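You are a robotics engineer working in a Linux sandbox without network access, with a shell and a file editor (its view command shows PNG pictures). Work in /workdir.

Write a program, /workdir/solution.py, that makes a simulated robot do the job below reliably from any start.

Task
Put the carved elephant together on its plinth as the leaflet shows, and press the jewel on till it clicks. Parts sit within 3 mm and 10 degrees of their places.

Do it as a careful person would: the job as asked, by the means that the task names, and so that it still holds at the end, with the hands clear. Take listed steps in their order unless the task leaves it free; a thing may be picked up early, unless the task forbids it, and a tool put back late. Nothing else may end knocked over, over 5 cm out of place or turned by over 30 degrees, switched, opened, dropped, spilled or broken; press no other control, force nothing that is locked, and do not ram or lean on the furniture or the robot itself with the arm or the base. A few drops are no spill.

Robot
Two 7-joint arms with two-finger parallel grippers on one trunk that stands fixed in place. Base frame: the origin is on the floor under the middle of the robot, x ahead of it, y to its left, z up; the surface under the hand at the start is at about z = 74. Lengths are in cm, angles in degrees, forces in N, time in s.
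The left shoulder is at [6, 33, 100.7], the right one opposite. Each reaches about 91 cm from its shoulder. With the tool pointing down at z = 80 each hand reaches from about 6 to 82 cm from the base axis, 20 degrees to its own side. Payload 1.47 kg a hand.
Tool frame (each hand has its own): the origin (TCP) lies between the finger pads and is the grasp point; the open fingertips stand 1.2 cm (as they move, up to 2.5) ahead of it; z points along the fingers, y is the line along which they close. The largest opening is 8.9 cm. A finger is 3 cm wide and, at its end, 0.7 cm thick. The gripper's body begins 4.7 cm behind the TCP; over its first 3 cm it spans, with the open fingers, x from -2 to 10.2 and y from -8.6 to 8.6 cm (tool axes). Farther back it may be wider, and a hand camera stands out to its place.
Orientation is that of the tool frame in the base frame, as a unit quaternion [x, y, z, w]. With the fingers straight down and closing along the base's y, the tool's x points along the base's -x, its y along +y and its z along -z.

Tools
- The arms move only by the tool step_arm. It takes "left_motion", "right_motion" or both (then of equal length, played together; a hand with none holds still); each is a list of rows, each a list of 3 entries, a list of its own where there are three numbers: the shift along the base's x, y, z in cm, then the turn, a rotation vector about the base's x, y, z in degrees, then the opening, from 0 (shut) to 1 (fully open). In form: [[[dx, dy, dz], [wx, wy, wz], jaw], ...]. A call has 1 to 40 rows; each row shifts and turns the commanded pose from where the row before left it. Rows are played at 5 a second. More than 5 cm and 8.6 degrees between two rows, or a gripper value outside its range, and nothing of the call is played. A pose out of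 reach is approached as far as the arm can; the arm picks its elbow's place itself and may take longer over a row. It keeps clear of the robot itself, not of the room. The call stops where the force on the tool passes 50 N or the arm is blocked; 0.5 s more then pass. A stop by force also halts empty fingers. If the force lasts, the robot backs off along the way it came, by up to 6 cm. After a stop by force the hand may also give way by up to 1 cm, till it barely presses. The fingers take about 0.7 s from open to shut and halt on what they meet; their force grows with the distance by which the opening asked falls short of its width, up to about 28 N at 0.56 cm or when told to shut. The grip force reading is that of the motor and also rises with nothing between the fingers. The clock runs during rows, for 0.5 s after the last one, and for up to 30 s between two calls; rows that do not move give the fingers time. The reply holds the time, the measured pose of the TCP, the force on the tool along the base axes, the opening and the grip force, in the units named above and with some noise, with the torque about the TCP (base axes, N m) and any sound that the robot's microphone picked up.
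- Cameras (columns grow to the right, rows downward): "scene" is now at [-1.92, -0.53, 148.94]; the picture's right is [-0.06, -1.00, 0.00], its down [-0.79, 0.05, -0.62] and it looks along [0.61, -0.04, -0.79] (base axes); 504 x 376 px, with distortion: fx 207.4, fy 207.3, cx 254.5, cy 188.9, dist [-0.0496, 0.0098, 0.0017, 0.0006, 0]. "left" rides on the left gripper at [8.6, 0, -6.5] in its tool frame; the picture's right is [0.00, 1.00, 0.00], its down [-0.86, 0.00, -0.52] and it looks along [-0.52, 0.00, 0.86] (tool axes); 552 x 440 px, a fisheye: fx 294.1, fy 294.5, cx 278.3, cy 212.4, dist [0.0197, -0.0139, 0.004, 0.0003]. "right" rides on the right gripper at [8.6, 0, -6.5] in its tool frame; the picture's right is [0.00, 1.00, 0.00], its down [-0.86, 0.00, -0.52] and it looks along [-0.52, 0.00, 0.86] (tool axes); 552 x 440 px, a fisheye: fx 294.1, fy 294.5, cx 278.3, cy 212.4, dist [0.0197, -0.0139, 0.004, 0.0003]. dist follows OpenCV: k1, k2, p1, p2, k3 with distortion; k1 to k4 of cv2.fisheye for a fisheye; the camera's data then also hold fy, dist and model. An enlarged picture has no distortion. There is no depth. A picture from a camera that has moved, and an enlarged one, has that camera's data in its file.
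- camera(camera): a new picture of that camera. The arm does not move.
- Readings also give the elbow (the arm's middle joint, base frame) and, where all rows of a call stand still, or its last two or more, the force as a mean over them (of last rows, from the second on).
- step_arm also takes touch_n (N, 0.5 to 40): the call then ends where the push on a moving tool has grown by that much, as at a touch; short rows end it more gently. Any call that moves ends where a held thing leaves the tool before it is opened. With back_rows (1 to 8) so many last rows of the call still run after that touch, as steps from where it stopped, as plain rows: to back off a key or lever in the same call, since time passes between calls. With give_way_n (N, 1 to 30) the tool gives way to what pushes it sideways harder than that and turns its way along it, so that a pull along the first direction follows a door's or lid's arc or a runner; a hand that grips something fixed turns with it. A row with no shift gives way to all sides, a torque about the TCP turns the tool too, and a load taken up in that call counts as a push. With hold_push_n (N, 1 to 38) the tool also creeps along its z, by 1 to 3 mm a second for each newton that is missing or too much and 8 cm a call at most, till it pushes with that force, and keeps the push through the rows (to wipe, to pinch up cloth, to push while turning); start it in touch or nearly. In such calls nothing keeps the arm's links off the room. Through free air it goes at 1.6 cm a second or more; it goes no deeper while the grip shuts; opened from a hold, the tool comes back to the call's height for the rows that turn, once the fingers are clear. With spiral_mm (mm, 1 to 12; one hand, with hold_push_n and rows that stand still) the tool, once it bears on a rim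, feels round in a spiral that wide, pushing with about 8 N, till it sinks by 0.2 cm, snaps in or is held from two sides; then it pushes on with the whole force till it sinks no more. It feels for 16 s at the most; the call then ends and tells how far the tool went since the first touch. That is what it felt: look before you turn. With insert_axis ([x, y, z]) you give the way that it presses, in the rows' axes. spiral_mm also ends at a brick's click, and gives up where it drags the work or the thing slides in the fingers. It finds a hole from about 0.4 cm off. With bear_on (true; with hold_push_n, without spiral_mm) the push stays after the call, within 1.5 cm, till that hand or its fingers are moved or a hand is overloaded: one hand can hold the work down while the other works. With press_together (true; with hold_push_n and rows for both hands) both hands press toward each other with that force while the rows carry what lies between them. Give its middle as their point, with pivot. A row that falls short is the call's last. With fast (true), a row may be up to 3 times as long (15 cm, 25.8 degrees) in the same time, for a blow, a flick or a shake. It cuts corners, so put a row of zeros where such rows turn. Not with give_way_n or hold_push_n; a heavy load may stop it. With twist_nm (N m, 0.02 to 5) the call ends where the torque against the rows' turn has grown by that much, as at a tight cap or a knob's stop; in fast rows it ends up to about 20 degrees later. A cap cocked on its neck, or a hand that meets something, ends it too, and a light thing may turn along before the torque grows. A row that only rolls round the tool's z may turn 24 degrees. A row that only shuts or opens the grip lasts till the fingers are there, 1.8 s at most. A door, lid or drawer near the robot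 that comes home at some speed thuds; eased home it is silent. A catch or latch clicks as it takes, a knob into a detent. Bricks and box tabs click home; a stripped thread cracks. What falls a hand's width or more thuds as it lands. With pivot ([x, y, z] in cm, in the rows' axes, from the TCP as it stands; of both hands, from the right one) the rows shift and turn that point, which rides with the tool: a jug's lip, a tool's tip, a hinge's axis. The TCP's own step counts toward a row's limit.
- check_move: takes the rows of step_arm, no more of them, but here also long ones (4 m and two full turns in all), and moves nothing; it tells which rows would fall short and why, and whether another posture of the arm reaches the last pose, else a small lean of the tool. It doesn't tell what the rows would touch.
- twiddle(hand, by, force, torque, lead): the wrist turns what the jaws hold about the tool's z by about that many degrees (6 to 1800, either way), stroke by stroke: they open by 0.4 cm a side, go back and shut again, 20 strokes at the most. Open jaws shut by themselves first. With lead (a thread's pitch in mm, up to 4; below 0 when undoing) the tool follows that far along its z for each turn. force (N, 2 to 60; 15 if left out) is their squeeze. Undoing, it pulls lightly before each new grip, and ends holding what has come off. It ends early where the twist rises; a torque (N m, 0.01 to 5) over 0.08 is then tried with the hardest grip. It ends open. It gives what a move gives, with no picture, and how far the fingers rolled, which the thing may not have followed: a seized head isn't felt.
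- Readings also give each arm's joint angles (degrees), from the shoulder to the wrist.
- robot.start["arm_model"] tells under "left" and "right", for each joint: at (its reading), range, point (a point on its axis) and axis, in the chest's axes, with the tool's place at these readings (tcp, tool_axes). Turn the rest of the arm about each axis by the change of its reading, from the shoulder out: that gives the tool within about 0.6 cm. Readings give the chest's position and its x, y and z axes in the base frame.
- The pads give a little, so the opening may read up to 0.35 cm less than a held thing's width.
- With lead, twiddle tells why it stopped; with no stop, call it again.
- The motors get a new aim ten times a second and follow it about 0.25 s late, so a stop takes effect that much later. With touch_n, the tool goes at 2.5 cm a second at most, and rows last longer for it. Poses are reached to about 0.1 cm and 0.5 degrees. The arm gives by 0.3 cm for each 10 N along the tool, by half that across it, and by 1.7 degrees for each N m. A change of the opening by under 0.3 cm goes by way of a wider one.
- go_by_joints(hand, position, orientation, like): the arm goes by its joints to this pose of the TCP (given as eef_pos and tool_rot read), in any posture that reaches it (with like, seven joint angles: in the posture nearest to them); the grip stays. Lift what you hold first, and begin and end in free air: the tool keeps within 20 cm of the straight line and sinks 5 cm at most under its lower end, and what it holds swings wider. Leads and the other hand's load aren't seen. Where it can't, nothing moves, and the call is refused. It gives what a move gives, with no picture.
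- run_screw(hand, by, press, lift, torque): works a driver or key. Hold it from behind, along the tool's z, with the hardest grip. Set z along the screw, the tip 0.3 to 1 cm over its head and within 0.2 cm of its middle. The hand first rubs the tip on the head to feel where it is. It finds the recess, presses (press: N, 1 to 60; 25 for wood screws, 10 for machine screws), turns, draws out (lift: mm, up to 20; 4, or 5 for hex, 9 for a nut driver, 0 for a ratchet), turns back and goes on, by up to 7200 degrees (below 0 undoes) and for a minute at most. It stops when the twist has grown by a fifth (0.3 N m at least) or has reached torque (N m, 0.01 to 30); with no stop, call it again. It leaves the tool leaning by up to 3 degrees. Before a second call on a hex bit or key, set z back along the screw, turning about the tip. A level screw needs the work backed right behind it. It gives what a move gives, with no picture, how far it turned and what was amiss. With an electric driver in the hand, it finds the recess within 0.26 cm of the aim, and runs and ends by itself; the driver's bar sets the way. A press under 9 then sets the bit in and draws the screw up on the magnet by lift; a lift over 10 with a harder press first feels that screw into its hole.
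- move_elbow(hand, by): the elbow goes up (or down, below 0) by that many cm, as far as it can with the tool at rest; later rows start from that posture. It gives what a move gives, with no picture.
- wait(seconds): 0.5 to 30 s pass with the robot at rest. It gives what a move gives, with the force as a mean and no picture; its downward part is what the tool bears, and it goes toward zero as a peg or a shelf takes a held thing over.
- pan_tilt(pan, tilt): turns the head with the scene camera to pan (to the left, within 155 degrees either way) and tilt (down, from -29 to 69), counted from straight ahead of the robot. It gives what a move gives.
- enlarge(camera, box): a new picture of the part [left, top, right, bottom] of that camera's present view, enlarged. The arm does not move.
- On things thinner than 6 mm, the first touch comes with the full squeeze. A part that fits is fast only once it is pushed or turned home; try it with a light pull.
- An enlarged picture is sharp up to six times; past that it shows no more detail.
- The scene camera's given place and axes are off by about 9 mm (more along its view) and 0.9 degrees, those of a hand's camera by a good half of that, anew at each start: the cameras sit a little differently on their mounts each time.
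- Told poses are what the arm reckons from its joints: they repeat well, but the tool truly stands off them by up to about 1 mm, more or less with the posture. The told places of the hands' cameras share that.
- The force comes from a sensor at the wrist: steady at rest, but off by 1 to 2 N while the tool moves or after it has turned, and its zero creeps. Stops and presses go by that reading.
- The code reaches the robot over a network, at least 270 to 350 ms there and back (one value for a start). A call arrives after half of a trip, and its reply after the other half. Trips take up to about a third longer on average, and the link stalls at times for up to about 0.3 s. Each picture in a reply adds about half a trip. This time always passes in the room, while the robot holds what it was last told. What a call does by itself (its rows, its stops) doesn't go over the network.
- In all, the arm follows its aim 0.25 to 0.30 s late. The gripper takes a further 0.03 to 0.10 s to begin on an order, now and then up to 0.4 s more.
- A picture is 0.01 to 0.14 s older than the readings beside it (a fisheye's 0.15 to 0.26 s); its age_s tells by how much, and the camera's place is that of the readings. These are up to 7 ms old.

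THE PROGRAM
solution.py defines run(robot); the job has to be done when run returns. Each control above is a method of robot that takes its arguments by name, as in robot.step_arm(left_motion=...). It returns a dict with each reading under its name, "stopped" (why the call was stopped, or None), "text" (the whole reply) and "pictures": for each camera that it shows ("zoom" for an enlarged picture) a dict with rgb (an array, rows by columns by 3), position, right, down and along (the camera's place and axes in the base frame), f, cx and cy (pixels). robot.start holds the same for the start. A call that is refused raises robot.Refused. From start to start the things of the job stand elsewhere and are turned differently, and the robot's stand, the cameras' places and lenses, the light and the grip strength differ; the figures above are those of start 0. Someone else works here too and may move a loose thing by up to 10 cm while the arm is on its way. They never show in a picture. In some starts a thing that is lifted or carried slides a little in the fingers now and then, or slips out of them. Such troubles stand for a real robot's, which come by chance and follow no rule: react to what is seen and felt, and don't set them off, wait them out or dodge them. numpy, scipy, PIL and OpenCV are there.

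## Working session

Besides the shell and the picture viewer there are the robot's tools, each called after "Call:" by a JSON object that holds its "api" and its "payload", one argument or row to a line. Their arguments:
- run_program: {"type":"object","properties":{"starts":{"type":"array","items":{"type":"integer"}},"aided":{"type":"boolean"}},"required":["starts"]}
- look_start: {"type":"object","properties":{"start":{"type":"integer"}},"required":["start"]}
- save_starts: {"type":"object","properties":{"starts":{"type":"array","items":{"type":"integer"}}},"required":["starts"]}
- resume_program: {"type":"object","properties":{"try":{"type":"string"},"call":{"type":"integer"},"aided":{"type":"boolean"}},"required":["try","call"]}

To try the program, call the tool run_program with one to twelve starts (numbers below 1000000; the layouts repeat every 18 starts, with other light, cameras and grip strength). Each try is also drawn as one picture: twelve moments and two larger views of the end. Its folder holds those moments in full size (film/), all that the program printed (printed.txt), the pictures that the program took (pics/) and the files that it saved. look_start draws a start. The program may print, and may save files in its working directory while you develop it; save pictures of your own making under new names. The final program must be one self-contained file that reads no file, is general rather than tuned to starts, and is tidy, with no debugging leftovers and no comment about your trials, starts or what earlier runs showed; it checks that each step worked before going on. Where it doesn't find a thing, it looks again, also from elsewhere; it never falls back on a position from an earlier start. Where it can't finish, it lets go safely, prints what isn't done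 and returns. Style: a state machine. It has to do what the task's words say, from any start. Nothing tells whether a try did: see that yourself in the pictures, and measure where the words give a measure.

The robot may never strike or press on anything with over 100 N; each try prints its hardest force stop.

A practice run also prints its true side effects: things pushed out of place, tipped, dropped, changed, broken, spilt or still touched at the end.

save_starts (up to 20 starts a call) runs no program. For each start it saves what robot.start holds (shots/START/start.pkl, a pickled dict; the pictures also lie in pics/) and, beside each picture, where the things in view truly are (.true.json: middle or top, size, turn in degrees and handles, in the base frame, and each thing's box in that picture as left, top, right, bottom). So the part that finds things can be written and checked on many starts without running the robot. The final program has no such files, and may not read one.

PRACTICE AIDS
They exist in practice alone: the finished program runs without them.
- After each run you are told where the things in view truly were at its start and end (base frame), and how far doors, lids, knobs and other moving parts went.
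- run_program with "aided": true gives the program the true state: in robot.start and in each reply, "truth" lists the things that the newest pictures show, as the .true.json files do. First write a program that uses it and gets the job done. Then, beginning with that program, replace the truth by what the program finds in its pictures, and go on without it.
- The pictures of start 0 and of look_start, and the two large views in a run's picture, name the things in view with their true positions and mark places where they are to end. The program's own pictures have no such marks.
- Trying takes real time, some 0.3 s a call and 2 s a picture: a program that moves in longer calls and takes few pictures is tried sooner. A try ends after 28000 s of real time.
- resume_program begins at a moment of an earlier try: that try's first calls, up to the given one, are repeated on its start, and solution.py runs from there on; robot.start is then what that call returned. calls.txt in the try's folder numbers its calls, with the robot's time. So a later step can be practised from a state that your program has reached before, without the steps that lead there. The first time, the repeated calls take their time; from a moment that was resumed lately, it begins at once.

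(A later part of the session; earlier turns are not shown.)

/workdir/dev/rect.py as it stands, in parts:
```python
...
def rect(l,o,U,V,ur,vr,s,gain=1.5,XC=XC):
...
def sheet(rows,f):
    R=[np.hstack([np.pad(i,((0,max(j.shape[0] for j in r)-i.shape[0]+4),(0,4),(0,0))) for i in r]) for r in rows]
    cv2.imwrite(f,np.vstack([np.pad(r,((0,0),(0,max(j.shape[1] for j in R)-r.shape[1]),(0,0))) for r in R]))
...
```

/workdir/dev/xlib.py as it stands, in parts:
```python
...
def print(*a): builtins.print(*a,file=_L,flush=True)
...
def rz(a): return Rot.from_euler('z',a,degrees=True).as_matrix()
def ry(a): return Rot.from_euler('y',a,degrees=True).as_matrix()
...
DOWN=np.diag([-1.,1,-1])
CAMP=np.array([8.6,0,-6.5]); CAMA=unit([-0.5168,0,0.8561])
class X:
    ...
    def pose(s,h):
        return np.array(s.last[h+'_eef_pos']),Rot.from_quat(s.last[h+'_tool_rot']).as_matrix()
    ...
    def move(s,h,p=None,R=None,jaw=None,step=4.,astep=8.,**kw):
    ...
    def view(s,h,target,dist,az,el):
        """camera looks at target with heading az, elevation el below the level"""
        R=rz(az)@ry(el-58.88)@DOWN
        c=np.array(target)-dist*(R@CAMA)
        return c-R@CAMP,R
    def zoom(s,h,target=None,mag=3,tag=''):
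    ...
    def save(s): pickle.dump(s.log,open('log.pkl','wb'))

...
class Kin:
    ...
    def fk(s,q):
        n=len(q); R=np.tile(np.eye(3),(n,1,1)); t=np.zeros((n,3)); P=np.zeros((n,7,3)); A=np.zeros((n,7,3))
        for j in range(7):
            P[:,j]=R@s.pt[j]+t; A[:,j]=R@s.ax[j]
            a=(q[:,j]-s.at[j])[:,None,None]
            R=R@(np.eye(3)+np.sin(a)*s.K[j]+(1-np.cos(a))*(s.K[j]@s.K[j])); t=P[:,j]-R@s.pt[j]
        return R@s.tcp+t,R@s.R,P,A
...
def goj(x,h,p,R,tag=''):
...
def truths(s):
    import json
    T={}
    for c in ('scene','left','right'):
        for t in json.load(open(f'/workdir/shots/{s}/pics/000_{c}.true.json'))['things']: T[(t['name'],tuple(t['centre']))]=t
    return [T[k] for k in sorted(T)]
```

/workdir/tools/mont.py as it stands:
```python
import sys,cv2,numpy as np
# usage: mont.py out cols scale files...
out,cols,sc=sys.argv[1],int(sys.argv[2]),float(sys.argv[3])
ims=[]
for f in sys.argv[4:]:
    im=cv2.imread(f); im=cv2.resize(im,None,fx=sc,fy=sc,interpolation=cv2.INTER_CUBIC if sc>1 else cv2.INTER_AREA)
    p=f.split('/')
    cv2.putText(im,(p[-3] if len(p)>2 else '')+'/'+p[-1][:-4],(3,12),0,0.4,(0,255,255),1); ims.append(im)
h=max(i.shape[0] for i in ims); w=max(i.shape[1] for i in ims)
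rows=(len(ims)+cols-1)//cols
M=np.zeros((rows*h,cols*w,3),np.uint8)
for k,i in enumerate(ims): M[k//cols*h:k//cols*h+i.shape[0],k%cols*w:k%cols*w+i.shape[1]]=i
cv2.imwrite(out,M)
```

View /workdir/v/b.png

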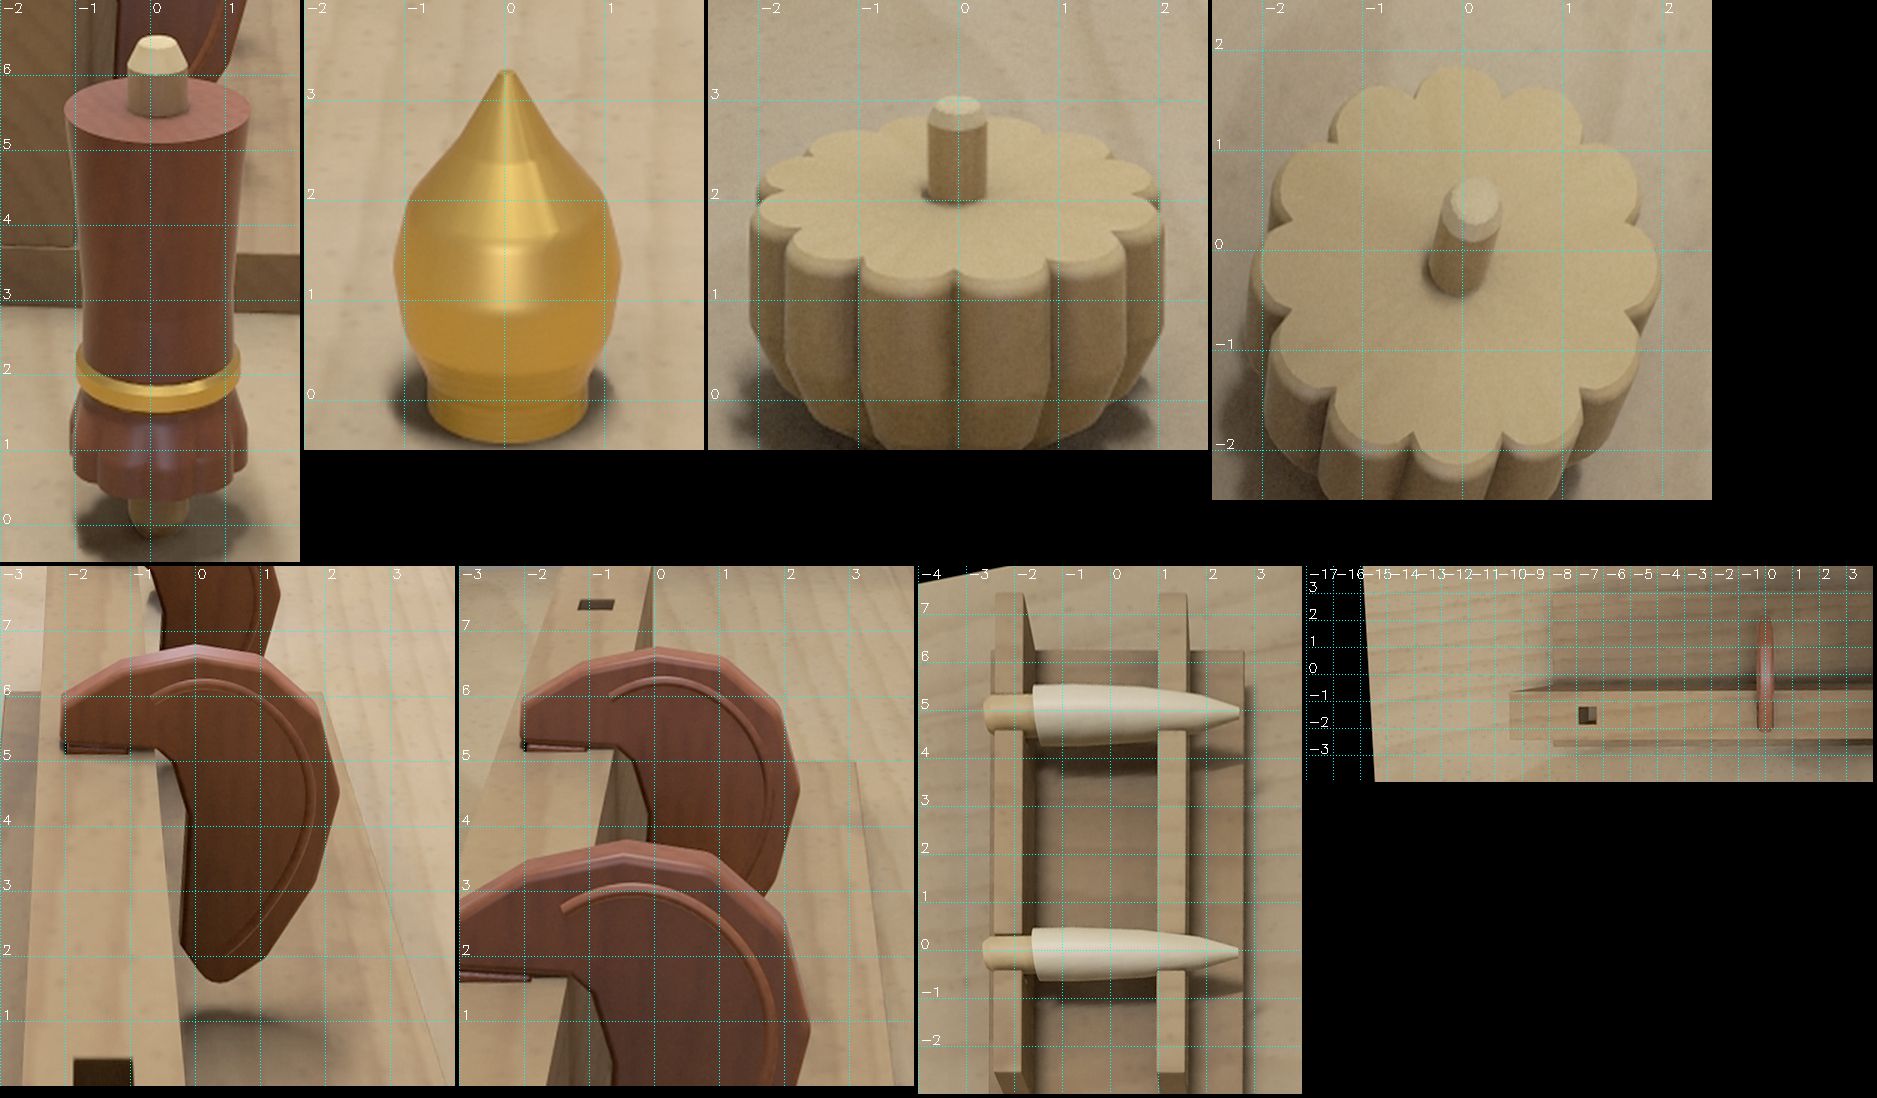

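```bash
cd /workdir; cat > dev/e5.py <<'EOF'
def run(robot):
    x=X(robot); T=truths(8)
    def at(n,i=0): return np.array([t['centre'] for t in T if t['name'].endswith(n)][i])
    def show(h,o,name,tip,R,w,ahead,mag):
        sg=1 if h=='right' else -1
        G=np.array([44,-6*sg,103.]); p=np.array(tip)-R[:,2]*2.5
        goj(x,h,p+[0,0,11],R); x.move(h,p+[0,0,4],R,jaw=min(1,(w+1.6)/8.9)); x.move(h,p,R,touch_n=4); x.move(h,p,R,touch_n=4); x.zoom(h,tip,2,name+'_pre')
        x.move(h,jaw=(w+.3)/8.9); x.move(h,jaw=0); x.zoom(h,tip,2,name+'_shut'); x.move(h,p+[0,0,3],R,step=.5); x.move(h,p+[0,0,14],R,step=2)
        for k,Rv in enumerate((rz(-90*sg)@DOWN,rz(-178*sg)@DOWN,rz(-90*sg)@ry(50)@DOWN,rz(-90*sg)@ry(90)@DOWN)):
            if goj(x,h,G-Rv[:,2]*ahead,Rv):
                x.last=robot.wait(seconds=0.6); x.zoom(o,G,mag,name); x.log[-1]['other']=x.pose(h)
                if k==0: x.zoom(h,G,1.8,name+'_own')
        goj(x,h,G,rz(-90*sg)@DOWN);goj(x,h,p+[0,0,14],R); x.move(h,p+[0,0,2],R); x.move(h,p+[0,0,1.5],R); x.move(h,p,R,step=.2,touch_n=3); x.move(h,jaw=min(1,(w+1.6)/8.9)); x.move(h,p+[0,0,12],R)
    goj(x,'left',*x.view('left',[44,-6,103],27,-90,0))
    show('right','left','ear',at('ear',1)+[.5,0,1.3],rz(176)@DOWN,.6,3,5)
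    show('right','left','tusk',at('tusk',0)+rz(-101)@[-0.4+1.1,0,0.1],rz(-101)@ry(30)@DOWN,1.1,2.5,5)
    show('right','left','head',at('head')+rz(-92)@[-1.8,0,-1.2],rz(-92)@DOWN,4.4,2.5,4)
    show('right','left','jewel',at('jewel')+[0,0,-1.2],rz(-90)@DOWN,2.3,2.5,6)
    show('right','left','leg',at('leg',1)+[0,0,0],rz(-120)@DOWN,2.5,3,5)
    goj(x,'left',[40,30,103],rz(-90)@DOWN);goj(x,'right',*x.view('right',[44,6,103],27,90,0)); x.move('right',jaw=1)
    show('left','right','cup',at('cup')+[0,0,-0.9],rz(-40)@ry(-15)@DOWN,4.2,2.5,6)
    show('left','right','body',at('body')+rz(160)@[-1.8,0,-1.2],rz(160)@DOWN,6.4,2.5,2.6)
    show('left','right','saddle',at('saddle')+[0,0,-1.9],rz(-124)@DOWN,6.8,2.5,4.5)
    x.save()
EOF
cat dev/xlib.py dev/e5.py > solution.py
```

```text
(no output)
```

Call:
{"api": "run_program", "payload": {
  "starts": [8],
  "aided": true
}}

```text
start 8: the program crashed; ended at 100 s after 59 calls; force stops 0; side effects: none; picture: runs/006_start8/film.png
truly, at the start (base frame, cm): oval plinth middle [51.1, 0.3, 74.9], turned -71.0 degrees; elephant leg middle [40.7, 18.1, 77.2], turned 21.0 degrees; elephant leg middle [31.0, -2.2, 77.2], turned -161.0 degrees; elephant leg middle [67.8, 29.1, 77.2], turned -9.0 degrees; elephant leg middle [39.9, -6.9, 77.2], turned -28.0 degrees; elephant body middle [36.2, 30.8, 77.9], turned 160.0 degrees; elephant head middle [62.0, -21.5, 77.0], turned -92.0 degrees; elephant ear middle [40.4, -16.2, 78.1], turned 86.0 degrees; elephant ear middle [39.9, -22.8, 78.1], turned 86.0 degrees; elephant tail middle [30.4, -37.2, 74.5], turned -66.0 degrees; wooden tusk middle [50.2, -40.3, 75.7], turned -101.0 degrees; wooden tusk middle [55.1, -41.2, 75.7], turned -101.0 degrees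; saddle middle [36.7, 4.8, 76.2], turned -124.0 degrees; lotus cup middle [62.8, 0.4, 75.5], turned -166.0 degrees; flame jewel middle [53.9, -13.4, 75.7], turned -25.0 degrees; ear holder middle [39.9, -22.8, 76.6], turned -94.0 degrees
truly, at the end (base frame, cm): oval plinth middle [51.1, 0.3, 74.9], turned -71.0 degrees; elephant leg middle [40.7, 18.1, 77.2], turned 21.0 degrees; elephant leg middle [31.0, -2.2, 77.2], turned -161.0 degrees; elephant leg middle [67.8, 29.1, 77.2], turned -9.0 degrees; elephant leg middle [39.9, -6.9, 77.2], turned -28.0 degrees; elephant body middle [36.2, 30.8, 77.9], turned 160.0 degrees; elephant head middle [62.0, -21.5, 77.0], turned -92.0 degrees; elephant ear middle [40.3, -16.1, 78.0], turned 87.0 degrees; elephant ear middle [39.9, -22.8, 78.0], turned 87.0 degrees; elephant tail middle [30.4, -37.2, 74.5], turned -66.0 degrees; wooden tusk middle [50.2, -40.3, 75.7], turned -101.0 degrees; wooden tusk middle [55.1, -41.2, 75.7], turned -101.0 degrees; saddle middle [36.7, 4.8, 76.2], turned -124.0 degrees; lotus cup middle [62.8, 0.4, 75.5], turned -166.0 degrees; flame jewel middle [53.9, -13.4, 75.7], turned -25.0 degrees; tusk rest middle [52.7, -40.7, 74.9], turned -101.0 degrees
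Traceback (most recent call last):
  File "solution.py", line 141, in run
    show('right','left','tusk',at('tusk',0)+rz(-101)@[-0.4+1.1,0,0.1],rz(-101)@ry(30)@DOWN,1.1,2.5,5)
    ~~~~^^^^^^^^^^^^^^^^^^^^^^^^^^^^^^^^^^^^^^^^^^^^^^^^^^^^^^^^^^^^^^^^^^^^^^^^^^^^^^^^^^^^^^^^^^^^^
  File "solution.py", line 138, in show
    goj(x,h,G,rz(-90*sg)@DOWN);goj(x,h,p+[0,0,14],R); x.move(h,p+[0,0,2],R); x.move(h,p+[0,0,1.5],R); x.move(h,p,R,step=.2,touch_n=3); x.move(h,jaw=min(1,(w+1.6)/8.9)); x.move(h,p+[0,0,12],R)
                                                                                                      ~~~~~~^^^^^^^^^^^^^^^^^^^^^^^^^
  File "solution.py", line 30, in move
    r=s.r.step_arm(**{h+'_motion':rows},**kw); s.note(r,h,'move %.1fs'%(time.time()-t)); return r
Refused: the rows must be a list of 1 to 40 entries
```

```bash
cd /workdir; grep -e stopped -e refused -e 'no ik' runs/006_start8/log.txt | cut -c1-260| head -20; grep -B1 _shut runs/006_start8/log.txt | cut -c1-80;  python3 tools/mont.py v/a.png 6 0.48 $(ls runs/006_start8/pics/*zoom.png)
```

```text
refused it found no way there; nothing moved
goj 4.8s [ 40.9 -16.2  95.9] [ 24.  -15.1   1.6 134.    0.5  61.1  29.3] 46.4 [35.11, -10.66, 94.12] F [-1.4, -0.7, -3.0] w 0.49 20.3 q [23.3, -36.6, 4.4, 165.7, 73.2, 33.8, -99.8] stopped (right hand): the arm was blocked (forearm on something outside); the c
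move 6.7s 53.5 [40.92, -16.19, 81.87] F [0.0, -0.1, 0.7] w 0.49 20.4 q [-27.0, -0.6, 52.7, 145.0, 1.0, 35.5, 29.0] stopped in row 8 (right hand): the force on the tool changed by as much as was asked; the commanded pose now lies on the row's line, as far along
goj 4.1s [ 49.83 -42.21  88.97] [ -25.5    6.8    0.8  124.4   33.6   61.2 -123.4] 60.6 [49.84, -33.39, 91.32] F [-1.2, -0.3, -2.1] w 2.2 0.0 q [-26.4, 1.0, 13.9, 127.2, 30.9, 60.3, -97.6] stopped (right hand): the arm was blocked (hand on something outside); 
move 1.6s 62.0 [50.29, -34.29, 89.42] F [-1.1, -0.5, -2.3] w 2.69 0.1 q [-26.9, 3.6, 13.5, 127.7, 32.0, 57.4, -105.9] stopped in row 3 (right hand): the arm was blocked; the commanded pose is now the measured one []
move 2.2s 64.0 [50.73, -34.4, 88.33] F [-0.2, 0.1, -0.1] w 2.69 0.1 q [-26.6, 5.1, 13.6, 127.9, 32.3, 55.2, -109.5] stopped in row 1 (right hand): the arm was blocked (hand on something outside); the commanded pose is now the measured one []
move 2.5s 65.9 [51.04, -34.43, 87.47] F [0.1, -0.7, 0.2] w 2.69 0.0 q [-26.5, 6.4, 13.7, 127.9, 32.6, 53.6, -112.4] stopped in row 1 (right hand): the arm was blocked (hand on something outside); the commanded pose is now the measured one []
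move 2.7s 71.3 [51.31, -34.35, 87.25] F [0.1, -0.2, -0.1] w 0.0 17.2 q [-26.5, 6.8, 13.9, 128.0, 33.2, 52.9, -114.9] stopped in row 5 (right hand): the arm was blocked (hand on something outside); the commanded pose is now the measured one []
move 1.8s 72.7 [50.33, -33.83, 87.58] F [0.2, -0.2, -0.2] w 0.0 17.9 q [-26.7, 6.3, 13.8, 127.9, 32.9, 56.0, -116.4] stopped in row 3 (right hand): the arm was blocked (hand on something outside); the commanded pose is now the measured one []
 -1.210e+02] 97.3 [51.38, -34.31, 93.96] F [0.7, 2.9, 0.4] w 0.0 17.7 q [-13.5, 2.8, 0.3, 120.0, 27.6, 66.2, -111.6] stopped (right hand): the arm was blocked (forearm on something outside); the commanded pose is now the measured one []
move 2.1s 98.7 [51.45, -34.36, 91.3] F [0.1, -2.5, -0.1] w 0.0 17.9 q [-13.7, 4.8, 0.3, 122.4, 30.1, 62.3, -116.1] stopped in row 3 (right hand): the arm was blocked; the commanded pose is now the measured one []
move 1.8s 99.9 [51.74, -34.58, 91.02] F [0.0, 1.3, -0.8] w 0.0 17.6 q [-13.7, 5.0, 0.3, 122.7, 30.4, 61.0, -117.0] stopped in row 2 (right hand): the arm was blocked; the commanded pose is now the measured one []
move 2.6s 18.7 [40.96, -16.26, 81.88] F [-0.1, 0.0, -0.1] w 0.53 21.0 q [29.1, -
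zoom ear_shut [138, 168, 414, 388]
--
move 1.3s 69.0 [51.03, -34.43, 87.49] F [-0.1, -0.1, 0.0] w 0.0 18.0 q [-26.5, 6
zoom tusk_shut [150, 220, 426, 440]
```

View /workdir/v/a.png

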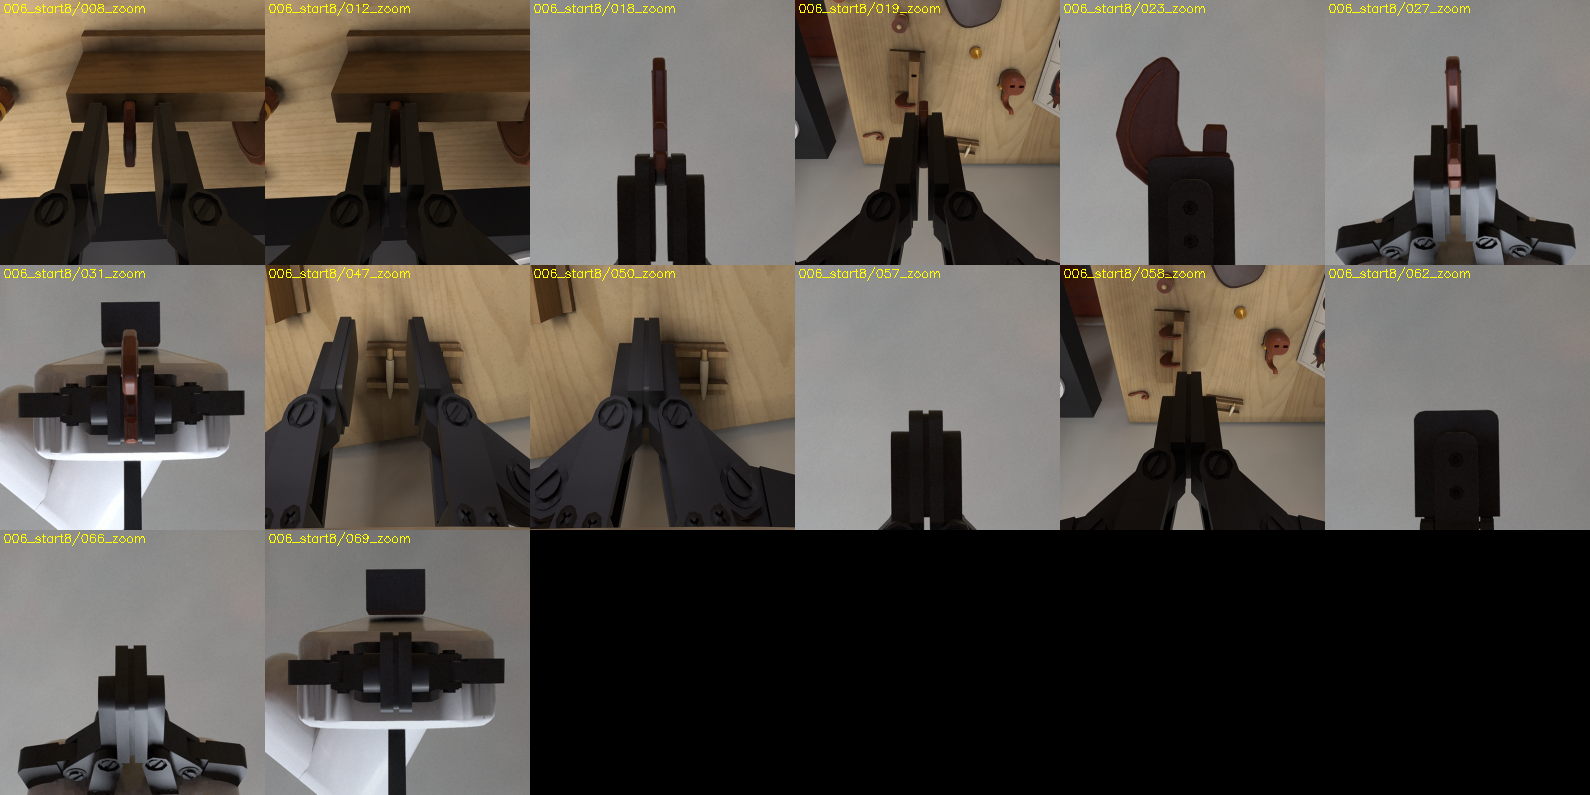

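```bash
cd /workdir; grep -B4 '46.4 \[35' runs/006_start8/log.txt | cut -c1-220; python3 - <<'EOF'
import os,pickle
os.chdir('/tmp'); exec(open('/workdir/dev/xlib.py').read())
st=pickle.load(open('/workdir/shots/8/start.pkl','rb')); k=Kin(st,'right')
np.set_printoptions(suppress=True,precision=1,linewidth=200)
for q in ([23.3, -36.6, 4.4, 165.7, 73.2, 33.8, -99.8],[-26.4, 1.0, 13.9, 127.2, 30.9, 60.3, -97.6],[-13.5, 2.8, 0.3, 120.0, 27.6, 66.2, -111.6],[-2.2, 7.9, -5.3, 122.1, -3.0, 53.3, 59.6],[-11.0, 27.7, 1.4, 93.2, 25.7, 70.0, 66.7],[20.7, -34.1, 3.6, 158.4, -4.9, 51.2, -123.8],[27.0, -28.3, -5.2, 172.7, 29.7, 3.9, 142.2]):
    t,R,P,A=k.fk(np.radians([q])); builtins.print(t[0],'cam',t[0]+R[0]@CAMP,'J3',P[0,2],'J4',P[0,3],A[0,3],'J6',P[0,5],A[0,5],'J7',P[0,6])
EOF
sed -i "s/\[-0.4+1.1,0,0.1\],rz(-101)@ry(30)/[-0.4+1.1,0,0.1],rz(-101)@ry(-30)/; s/ry(50)@DOWN,rz(-90\*sg)@ry(90)@DOWN/ry(55)@DOWN/; s/^    show('right','left','ear'.*//; s/        goj(x,h,G,rz(-90\*sg)@DOWN);/        x.save(); goj(x,h,G,rz(-90*sg)@DOWN);/" dev/e5.py; cat dev/xlib.py dev/e5.py > solution.py
```

```text
zoom ear [224, 167, 334, 255]
goj 3.7s [ 44.  -9. 103.] [  -0.9   -0.3   -0.3  140.1   89.1   90.7 -139.9] 41.3 [44.03, -8.99, 102.95] F [-2.8, -1.1, -5.3] w 0.49 20.4 q [2.6, 0.0, -3.8, 140.1, 89.2, 91.0, -140.1] None []
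zoom ear [224, 168, 334, 256]
refused it found no way there; nothing moved
goj 4.8s [ 40.9 -16.2  95.9] [ 24.  -15.1   1.6 134.    0.5  61.1  29.3] 46.4 [35.11, -10.66, 94.12] F [-1.4, -0.7, -3.0] w 0.49 20.3 q [23.3, -36.6, 4.4, 165.7, 73.2, 33.8, -99.8] stopped (right hand): the arm was block
[ 35.1 -10.7  94.1] cam [ 35.5  -9.8 104.9] J3 [-10.1 -39.9 124.2] J4 [ -6.3 -37.9 127.3] [-0.5  0.9 -0. ] J6 [ 22.  -24.3 111.7] [0.4 0.6 0.7] J7 [ 31.2 -21.1 104.2]
[ 49.8 -33.4  91.3] cam [ 52.9 -29.3 100.8] J3 [  6.5 -33.2 130. ] J4 [ 11.6 -34.4 129.9] [0.2 1.  0. ] J6 [ 42.6 -41.2 114.8] [0.5 0.8 0.4] J7 [ 49.4 -40.2 104.6]
[ 51.4 -34.4  94. ] cam [ 52.1 -29.5 103.5] J3 [  7.4 -33.4 129.9] J4 [ 12.5 -34.6 129.7] [0.2 1.  0. ] J6 [ 44.6 -42.1 117.7] [0.4 0.8 0.4] J7 [ 51.4 -40.9 107.4]
[ 52.1 -40.   87.9] cam [ 56.1 -47.5  94.5] J3 [ 10.  -33.2 129.7] J4 [ 15.2 -33.9 129. ] [ 0.1  1.  -0. ] J6 [ 46.1 -38.1 112.9] [ 0.1  1.  -0.1] J7 [ 53.  -39.3 102.8]
[ 62.2 -33.5  89.4] cam [ 62.9 -44.1  91.5] J3 [ 19.4 -35.6 126.6] J4 [ 24.  -36.4 124.2] [0.2 1.  0. ] J6 [ 56.9 -41.9 113.2] [0.4 0.8 0.4] J7 [ 63.2 -40.  102.9]
[ 34.2 -22.4  91. ] cam [ 26.  -17.8  96.4] J3 [ -9.4 -38.8 124.9] J4 [ -5.4 -37.  127.9] [-0.4  0.9 -0. ] J6 [ 24.7 -24.3 115. ] [-0.4  0.9 -0.1] J7 [ 32.5 -21.5 105.9]
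[ 39.9 -21.6  88. ] cam [ 30.7 -27.   88.9] J3 [ -6.4 -39.3 126.5] J4 [ -2.1 -37.7 129. ] [-0.4  0.9  0. ] J6 [ 21.8 -26.7 105.6] [0.  0.9 0.3] J7 [ 33.  -25.6 100.6]
```

Call:
{"api": "run_program", "payload": {
  "starts": [8],
  "aided": true
}}

```text
start 8: the program ran to its end; ended at 330 s after 193 calls; force stops 0; side effects: none; picture: runs/007_start8/film.png
truly, at the start (base frame, cm): oval plinth middle [51.1, 0.3, 74.9], turned -71.0 degrees; elephant leg middle [40.7, 18.1, 77.2], turned 21.0 degrees; elephant leg middle [31.0, -2.2, 77.2], turned -161.0 degrees; elephant leg middle [67.8, 29.1, 77.2], turned -9.0 degrees; elephant leg middle [39.9, -6.9, 77.2], turned -28.0 degrees; elephant body middle [36.2, 30.8, 77.9], turned 160.0 degrees; elephant head middle [62.0, -21.5, 77.0], turned -92.0 degrees; elephant ear middle [40.4, -16.2, 78.1], turned 86.0 degrees; elephant ear middle [39.9, -22.8, 78.1], turned 86.0 degrees; elephant tail middle [30.4, -37.2, 74.5], turned -66.0 degrees; wooden tusk middle [50.2, -40.3, 75.7], turned -101.0 degrees; wooden tusk middle [55.1, -41.2, 75.7], turned -101.0 degrees; saddle middle [36.7, 4.8, 76.2], turned -124.0 degrees; lotus cup middle [62.8, 0.4, 75.5], turned -166.0 degrees; flame jewel middle [53.9, -13.4, 75.7], turned -25.0 degrees; ear holder middle [39.9, -22.8, 76.6], turned -94.0 degrees
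truly, at the end (base frame, cm): oval plinth middle [51.1, 0.3, 74.9], turned -71.0 degrees; elephant leg middle [40.7, 18.1, 77.2], turned 21.0 degrees; elephant leg middle [31.0, -2.2, 77.2], turned -161.0 degrees; elephant leg middle [67.8, 29.1, 77.2], turned -9.0 degrees; elephant leg middle [39.8, -6.9, 77.2], turned -28.0 degrees; elephant body middle [36.1, 30.9, 78.0], turned 160.0 degrees; elephant head middle [62.0, -21.5, 77.0], turned -92.0 degrees; elephant ear middle [40.4, -16.2, 78.1], turned 86.0 degrees; elephant ear middle [39.9, -22.8, 78.1], turned 86.0 degrees; elephant tail middle [30.4, -37.2, 74.5], turned -66.0 degrees; wooden tusk middle [50.2, -40.2, 75.7], turned -155.0 degrees; wooden tusk middle [55.1, -41.2, 75.7], turned -101.0 degrees; saddle middle [36.8, 4.8, 76.2], turned -124.0 degrees; lotus cup middle [62.7, 0.3, 75.5], turned -165.0 degrees; flame jewel middle [53.9, -13.5, 75.7], turned -24.0 degrees; ear holder middle [39.9, -22.8, 76.6], turned -94.0 degrees
```

```bash
cd /workdir; grep -e stopped -e refused -e 'no ik' runs/007_start8/log.txt | cut -c1-200| head -20; grep -B1 _shut runs/007_start8/log.txt | cut -c1-80 | grep move;  python3 tools/mont.py v/a.png 6 0.48 $(ls runs/007_start8/pics/*zoom.png)
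```

```text
move 1.5s 326.9 [36.75, 4.81, 76.84] F [0.1, -0.2, 0.7] w 6.61 21.6 q [39.3, 12.2, 3.1, 140.1, -1.4, 27.7, 99.4] stopped in row 8 (left hand): the force on the tool changed by as much as was asked; th
move 2.0s 17.1 [50.3, -39.77, 77.99] F [0.0, 0.0, -0.1] w 0.84 22.2 q [5.8, 20.6
move 2.5s 59.1 [62.03, -19.73, 78.33] F [0.2, 0.1, 0.0] w 4.41 22.1 q [12.0, 33.
move 1.3s 102.1 [53.96, -13.32, 77.01] F [0.0, -0.1, 0.4] w 2.27 22.1 q [21.9, 2
move 0.9s 144.0 [39.93, -6.89, 79.68] F [0.0, 0.1, 0.0] w 2.42 22.2 q [37.3, 9.4
move 1.4s 194.3 [62.29, 0.8, 76.97] F [0.1, 0.0, 0.1] w 4.13 21.7 q [30.7, 40.2,
move 1.0s 246.8 [37.94, 30.19, 79.21] F [0.0, 0.1, 0.0] w 5.67 22.2 q [5.8, -7.2
move 1.0s 292.9 [36.67, 4.76, 76.84] F [-0.2, -0.1, -0.2] w 6.65 21.6 q [41.6, 1
```

View /workdir/v/a.png

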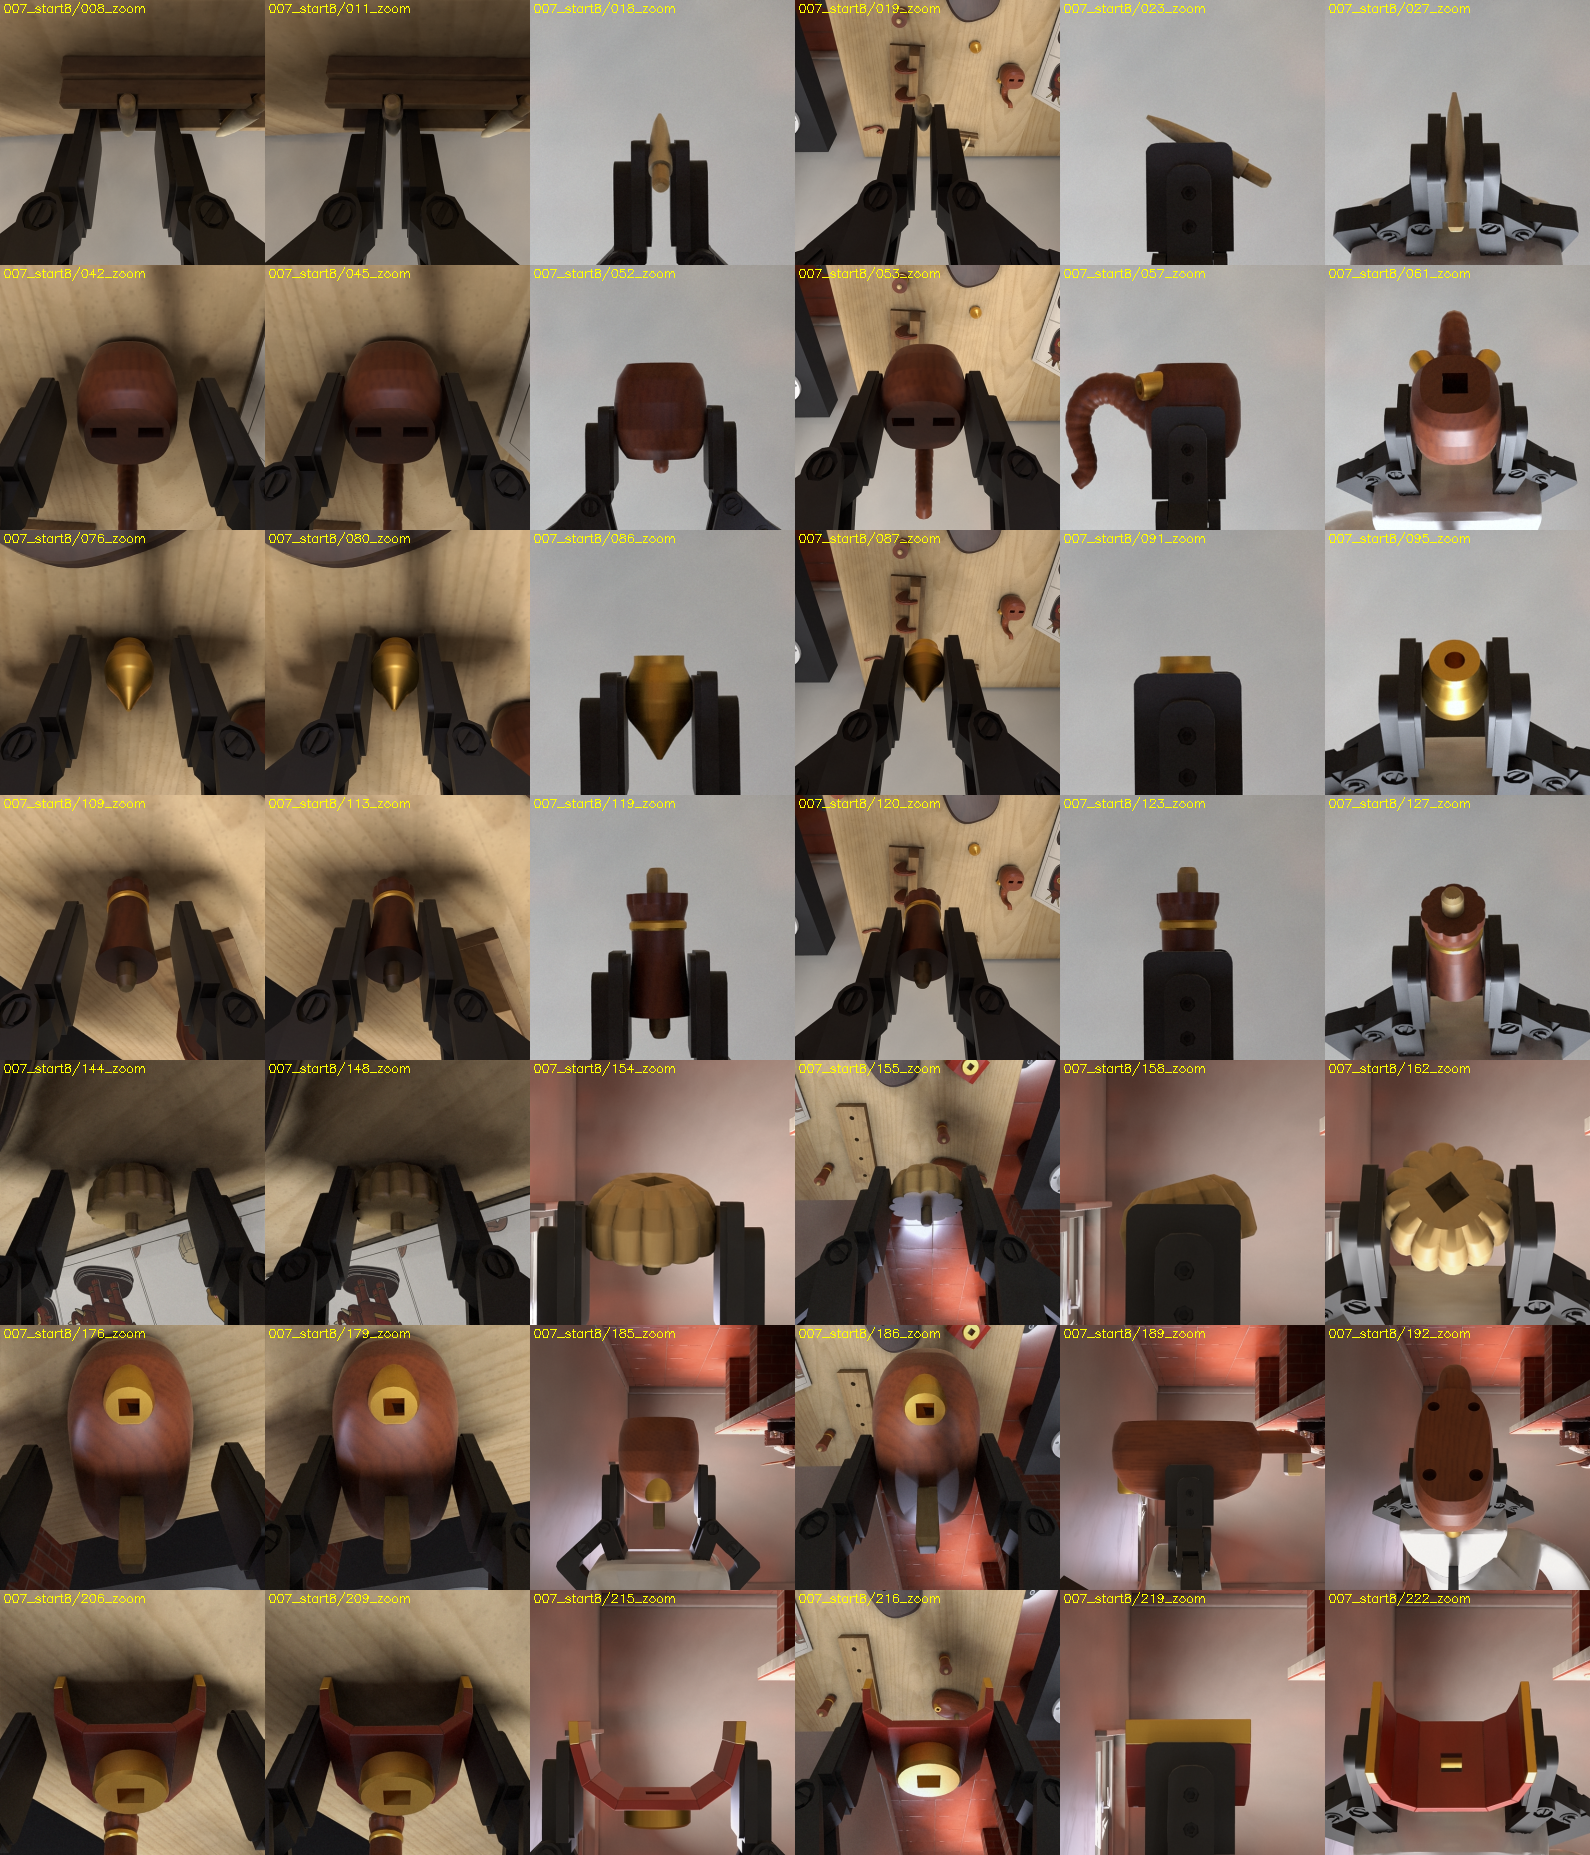

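```bash
cd /workdir
cat > dev/rect2.py <<'EOF'
from rect import *
M=pickle.load(open('runs/007_start8/log.pkl','rb'))
def hv(n,i,ur,vr,s,off=0,z0=2.5):
    l=[l for l in M if l['tag']==n][i]; p,R=l['other']
    if i==0: return rect(l,p+R@[off,0,z0],R[:,1],-R[:,2],ur,vr,s,1.8)
    if i==1: return rect(l,p+R@[0,off,z0],-R[:,0],-R[:,2],ur,vr,s,1.8)
    return rect(l,p+R@[0,0,z0],-R[:,0],R[:,1],ur,vr,s,1.8)
z=json.load(open('runs/006_start8/pics/023_zoom.json')); z['rgb']=cv2.imread('runs/006_start8/pics/023_zoom.png')[...,::-1]
R=Rot.from_euler('z',-178,degrees=True).as_matrix()@np.diag([-1,1,-1.])
ear=rect(dict(pic=z,hand='left'),np.array([44,-6,103.]),-R[:,0],-R[:,2],(-2.5,3),(-3.8,1),90,1.8)
sheet([[hv('leg',0,(-3,3),(-1.3,7),80,0,4.68),hv('jewel',0,(-3,3),(-.3,4),100,0,3),hv('head',1,(-3,7),(-.5,6.5),80,0,4.33)],[hv('body',1,(-6,10),(-.5,7),55,0,5.21),hv('body',2,(-6,10),(-3.5,3.5),55,0,5.21)],[ear,hv('tusk',1,(-3.5,2),(-1.3,4.5),90),hv('head',2,(-2.5,3),(-2.5,2.5),70,0,4.33),hv('body',0,(-3.5,3.5),(-.5,8.3),55,0,5.21)]],'v/a.png')
EOF
python3 dev/rect2.py
```

```text
(no output)
```

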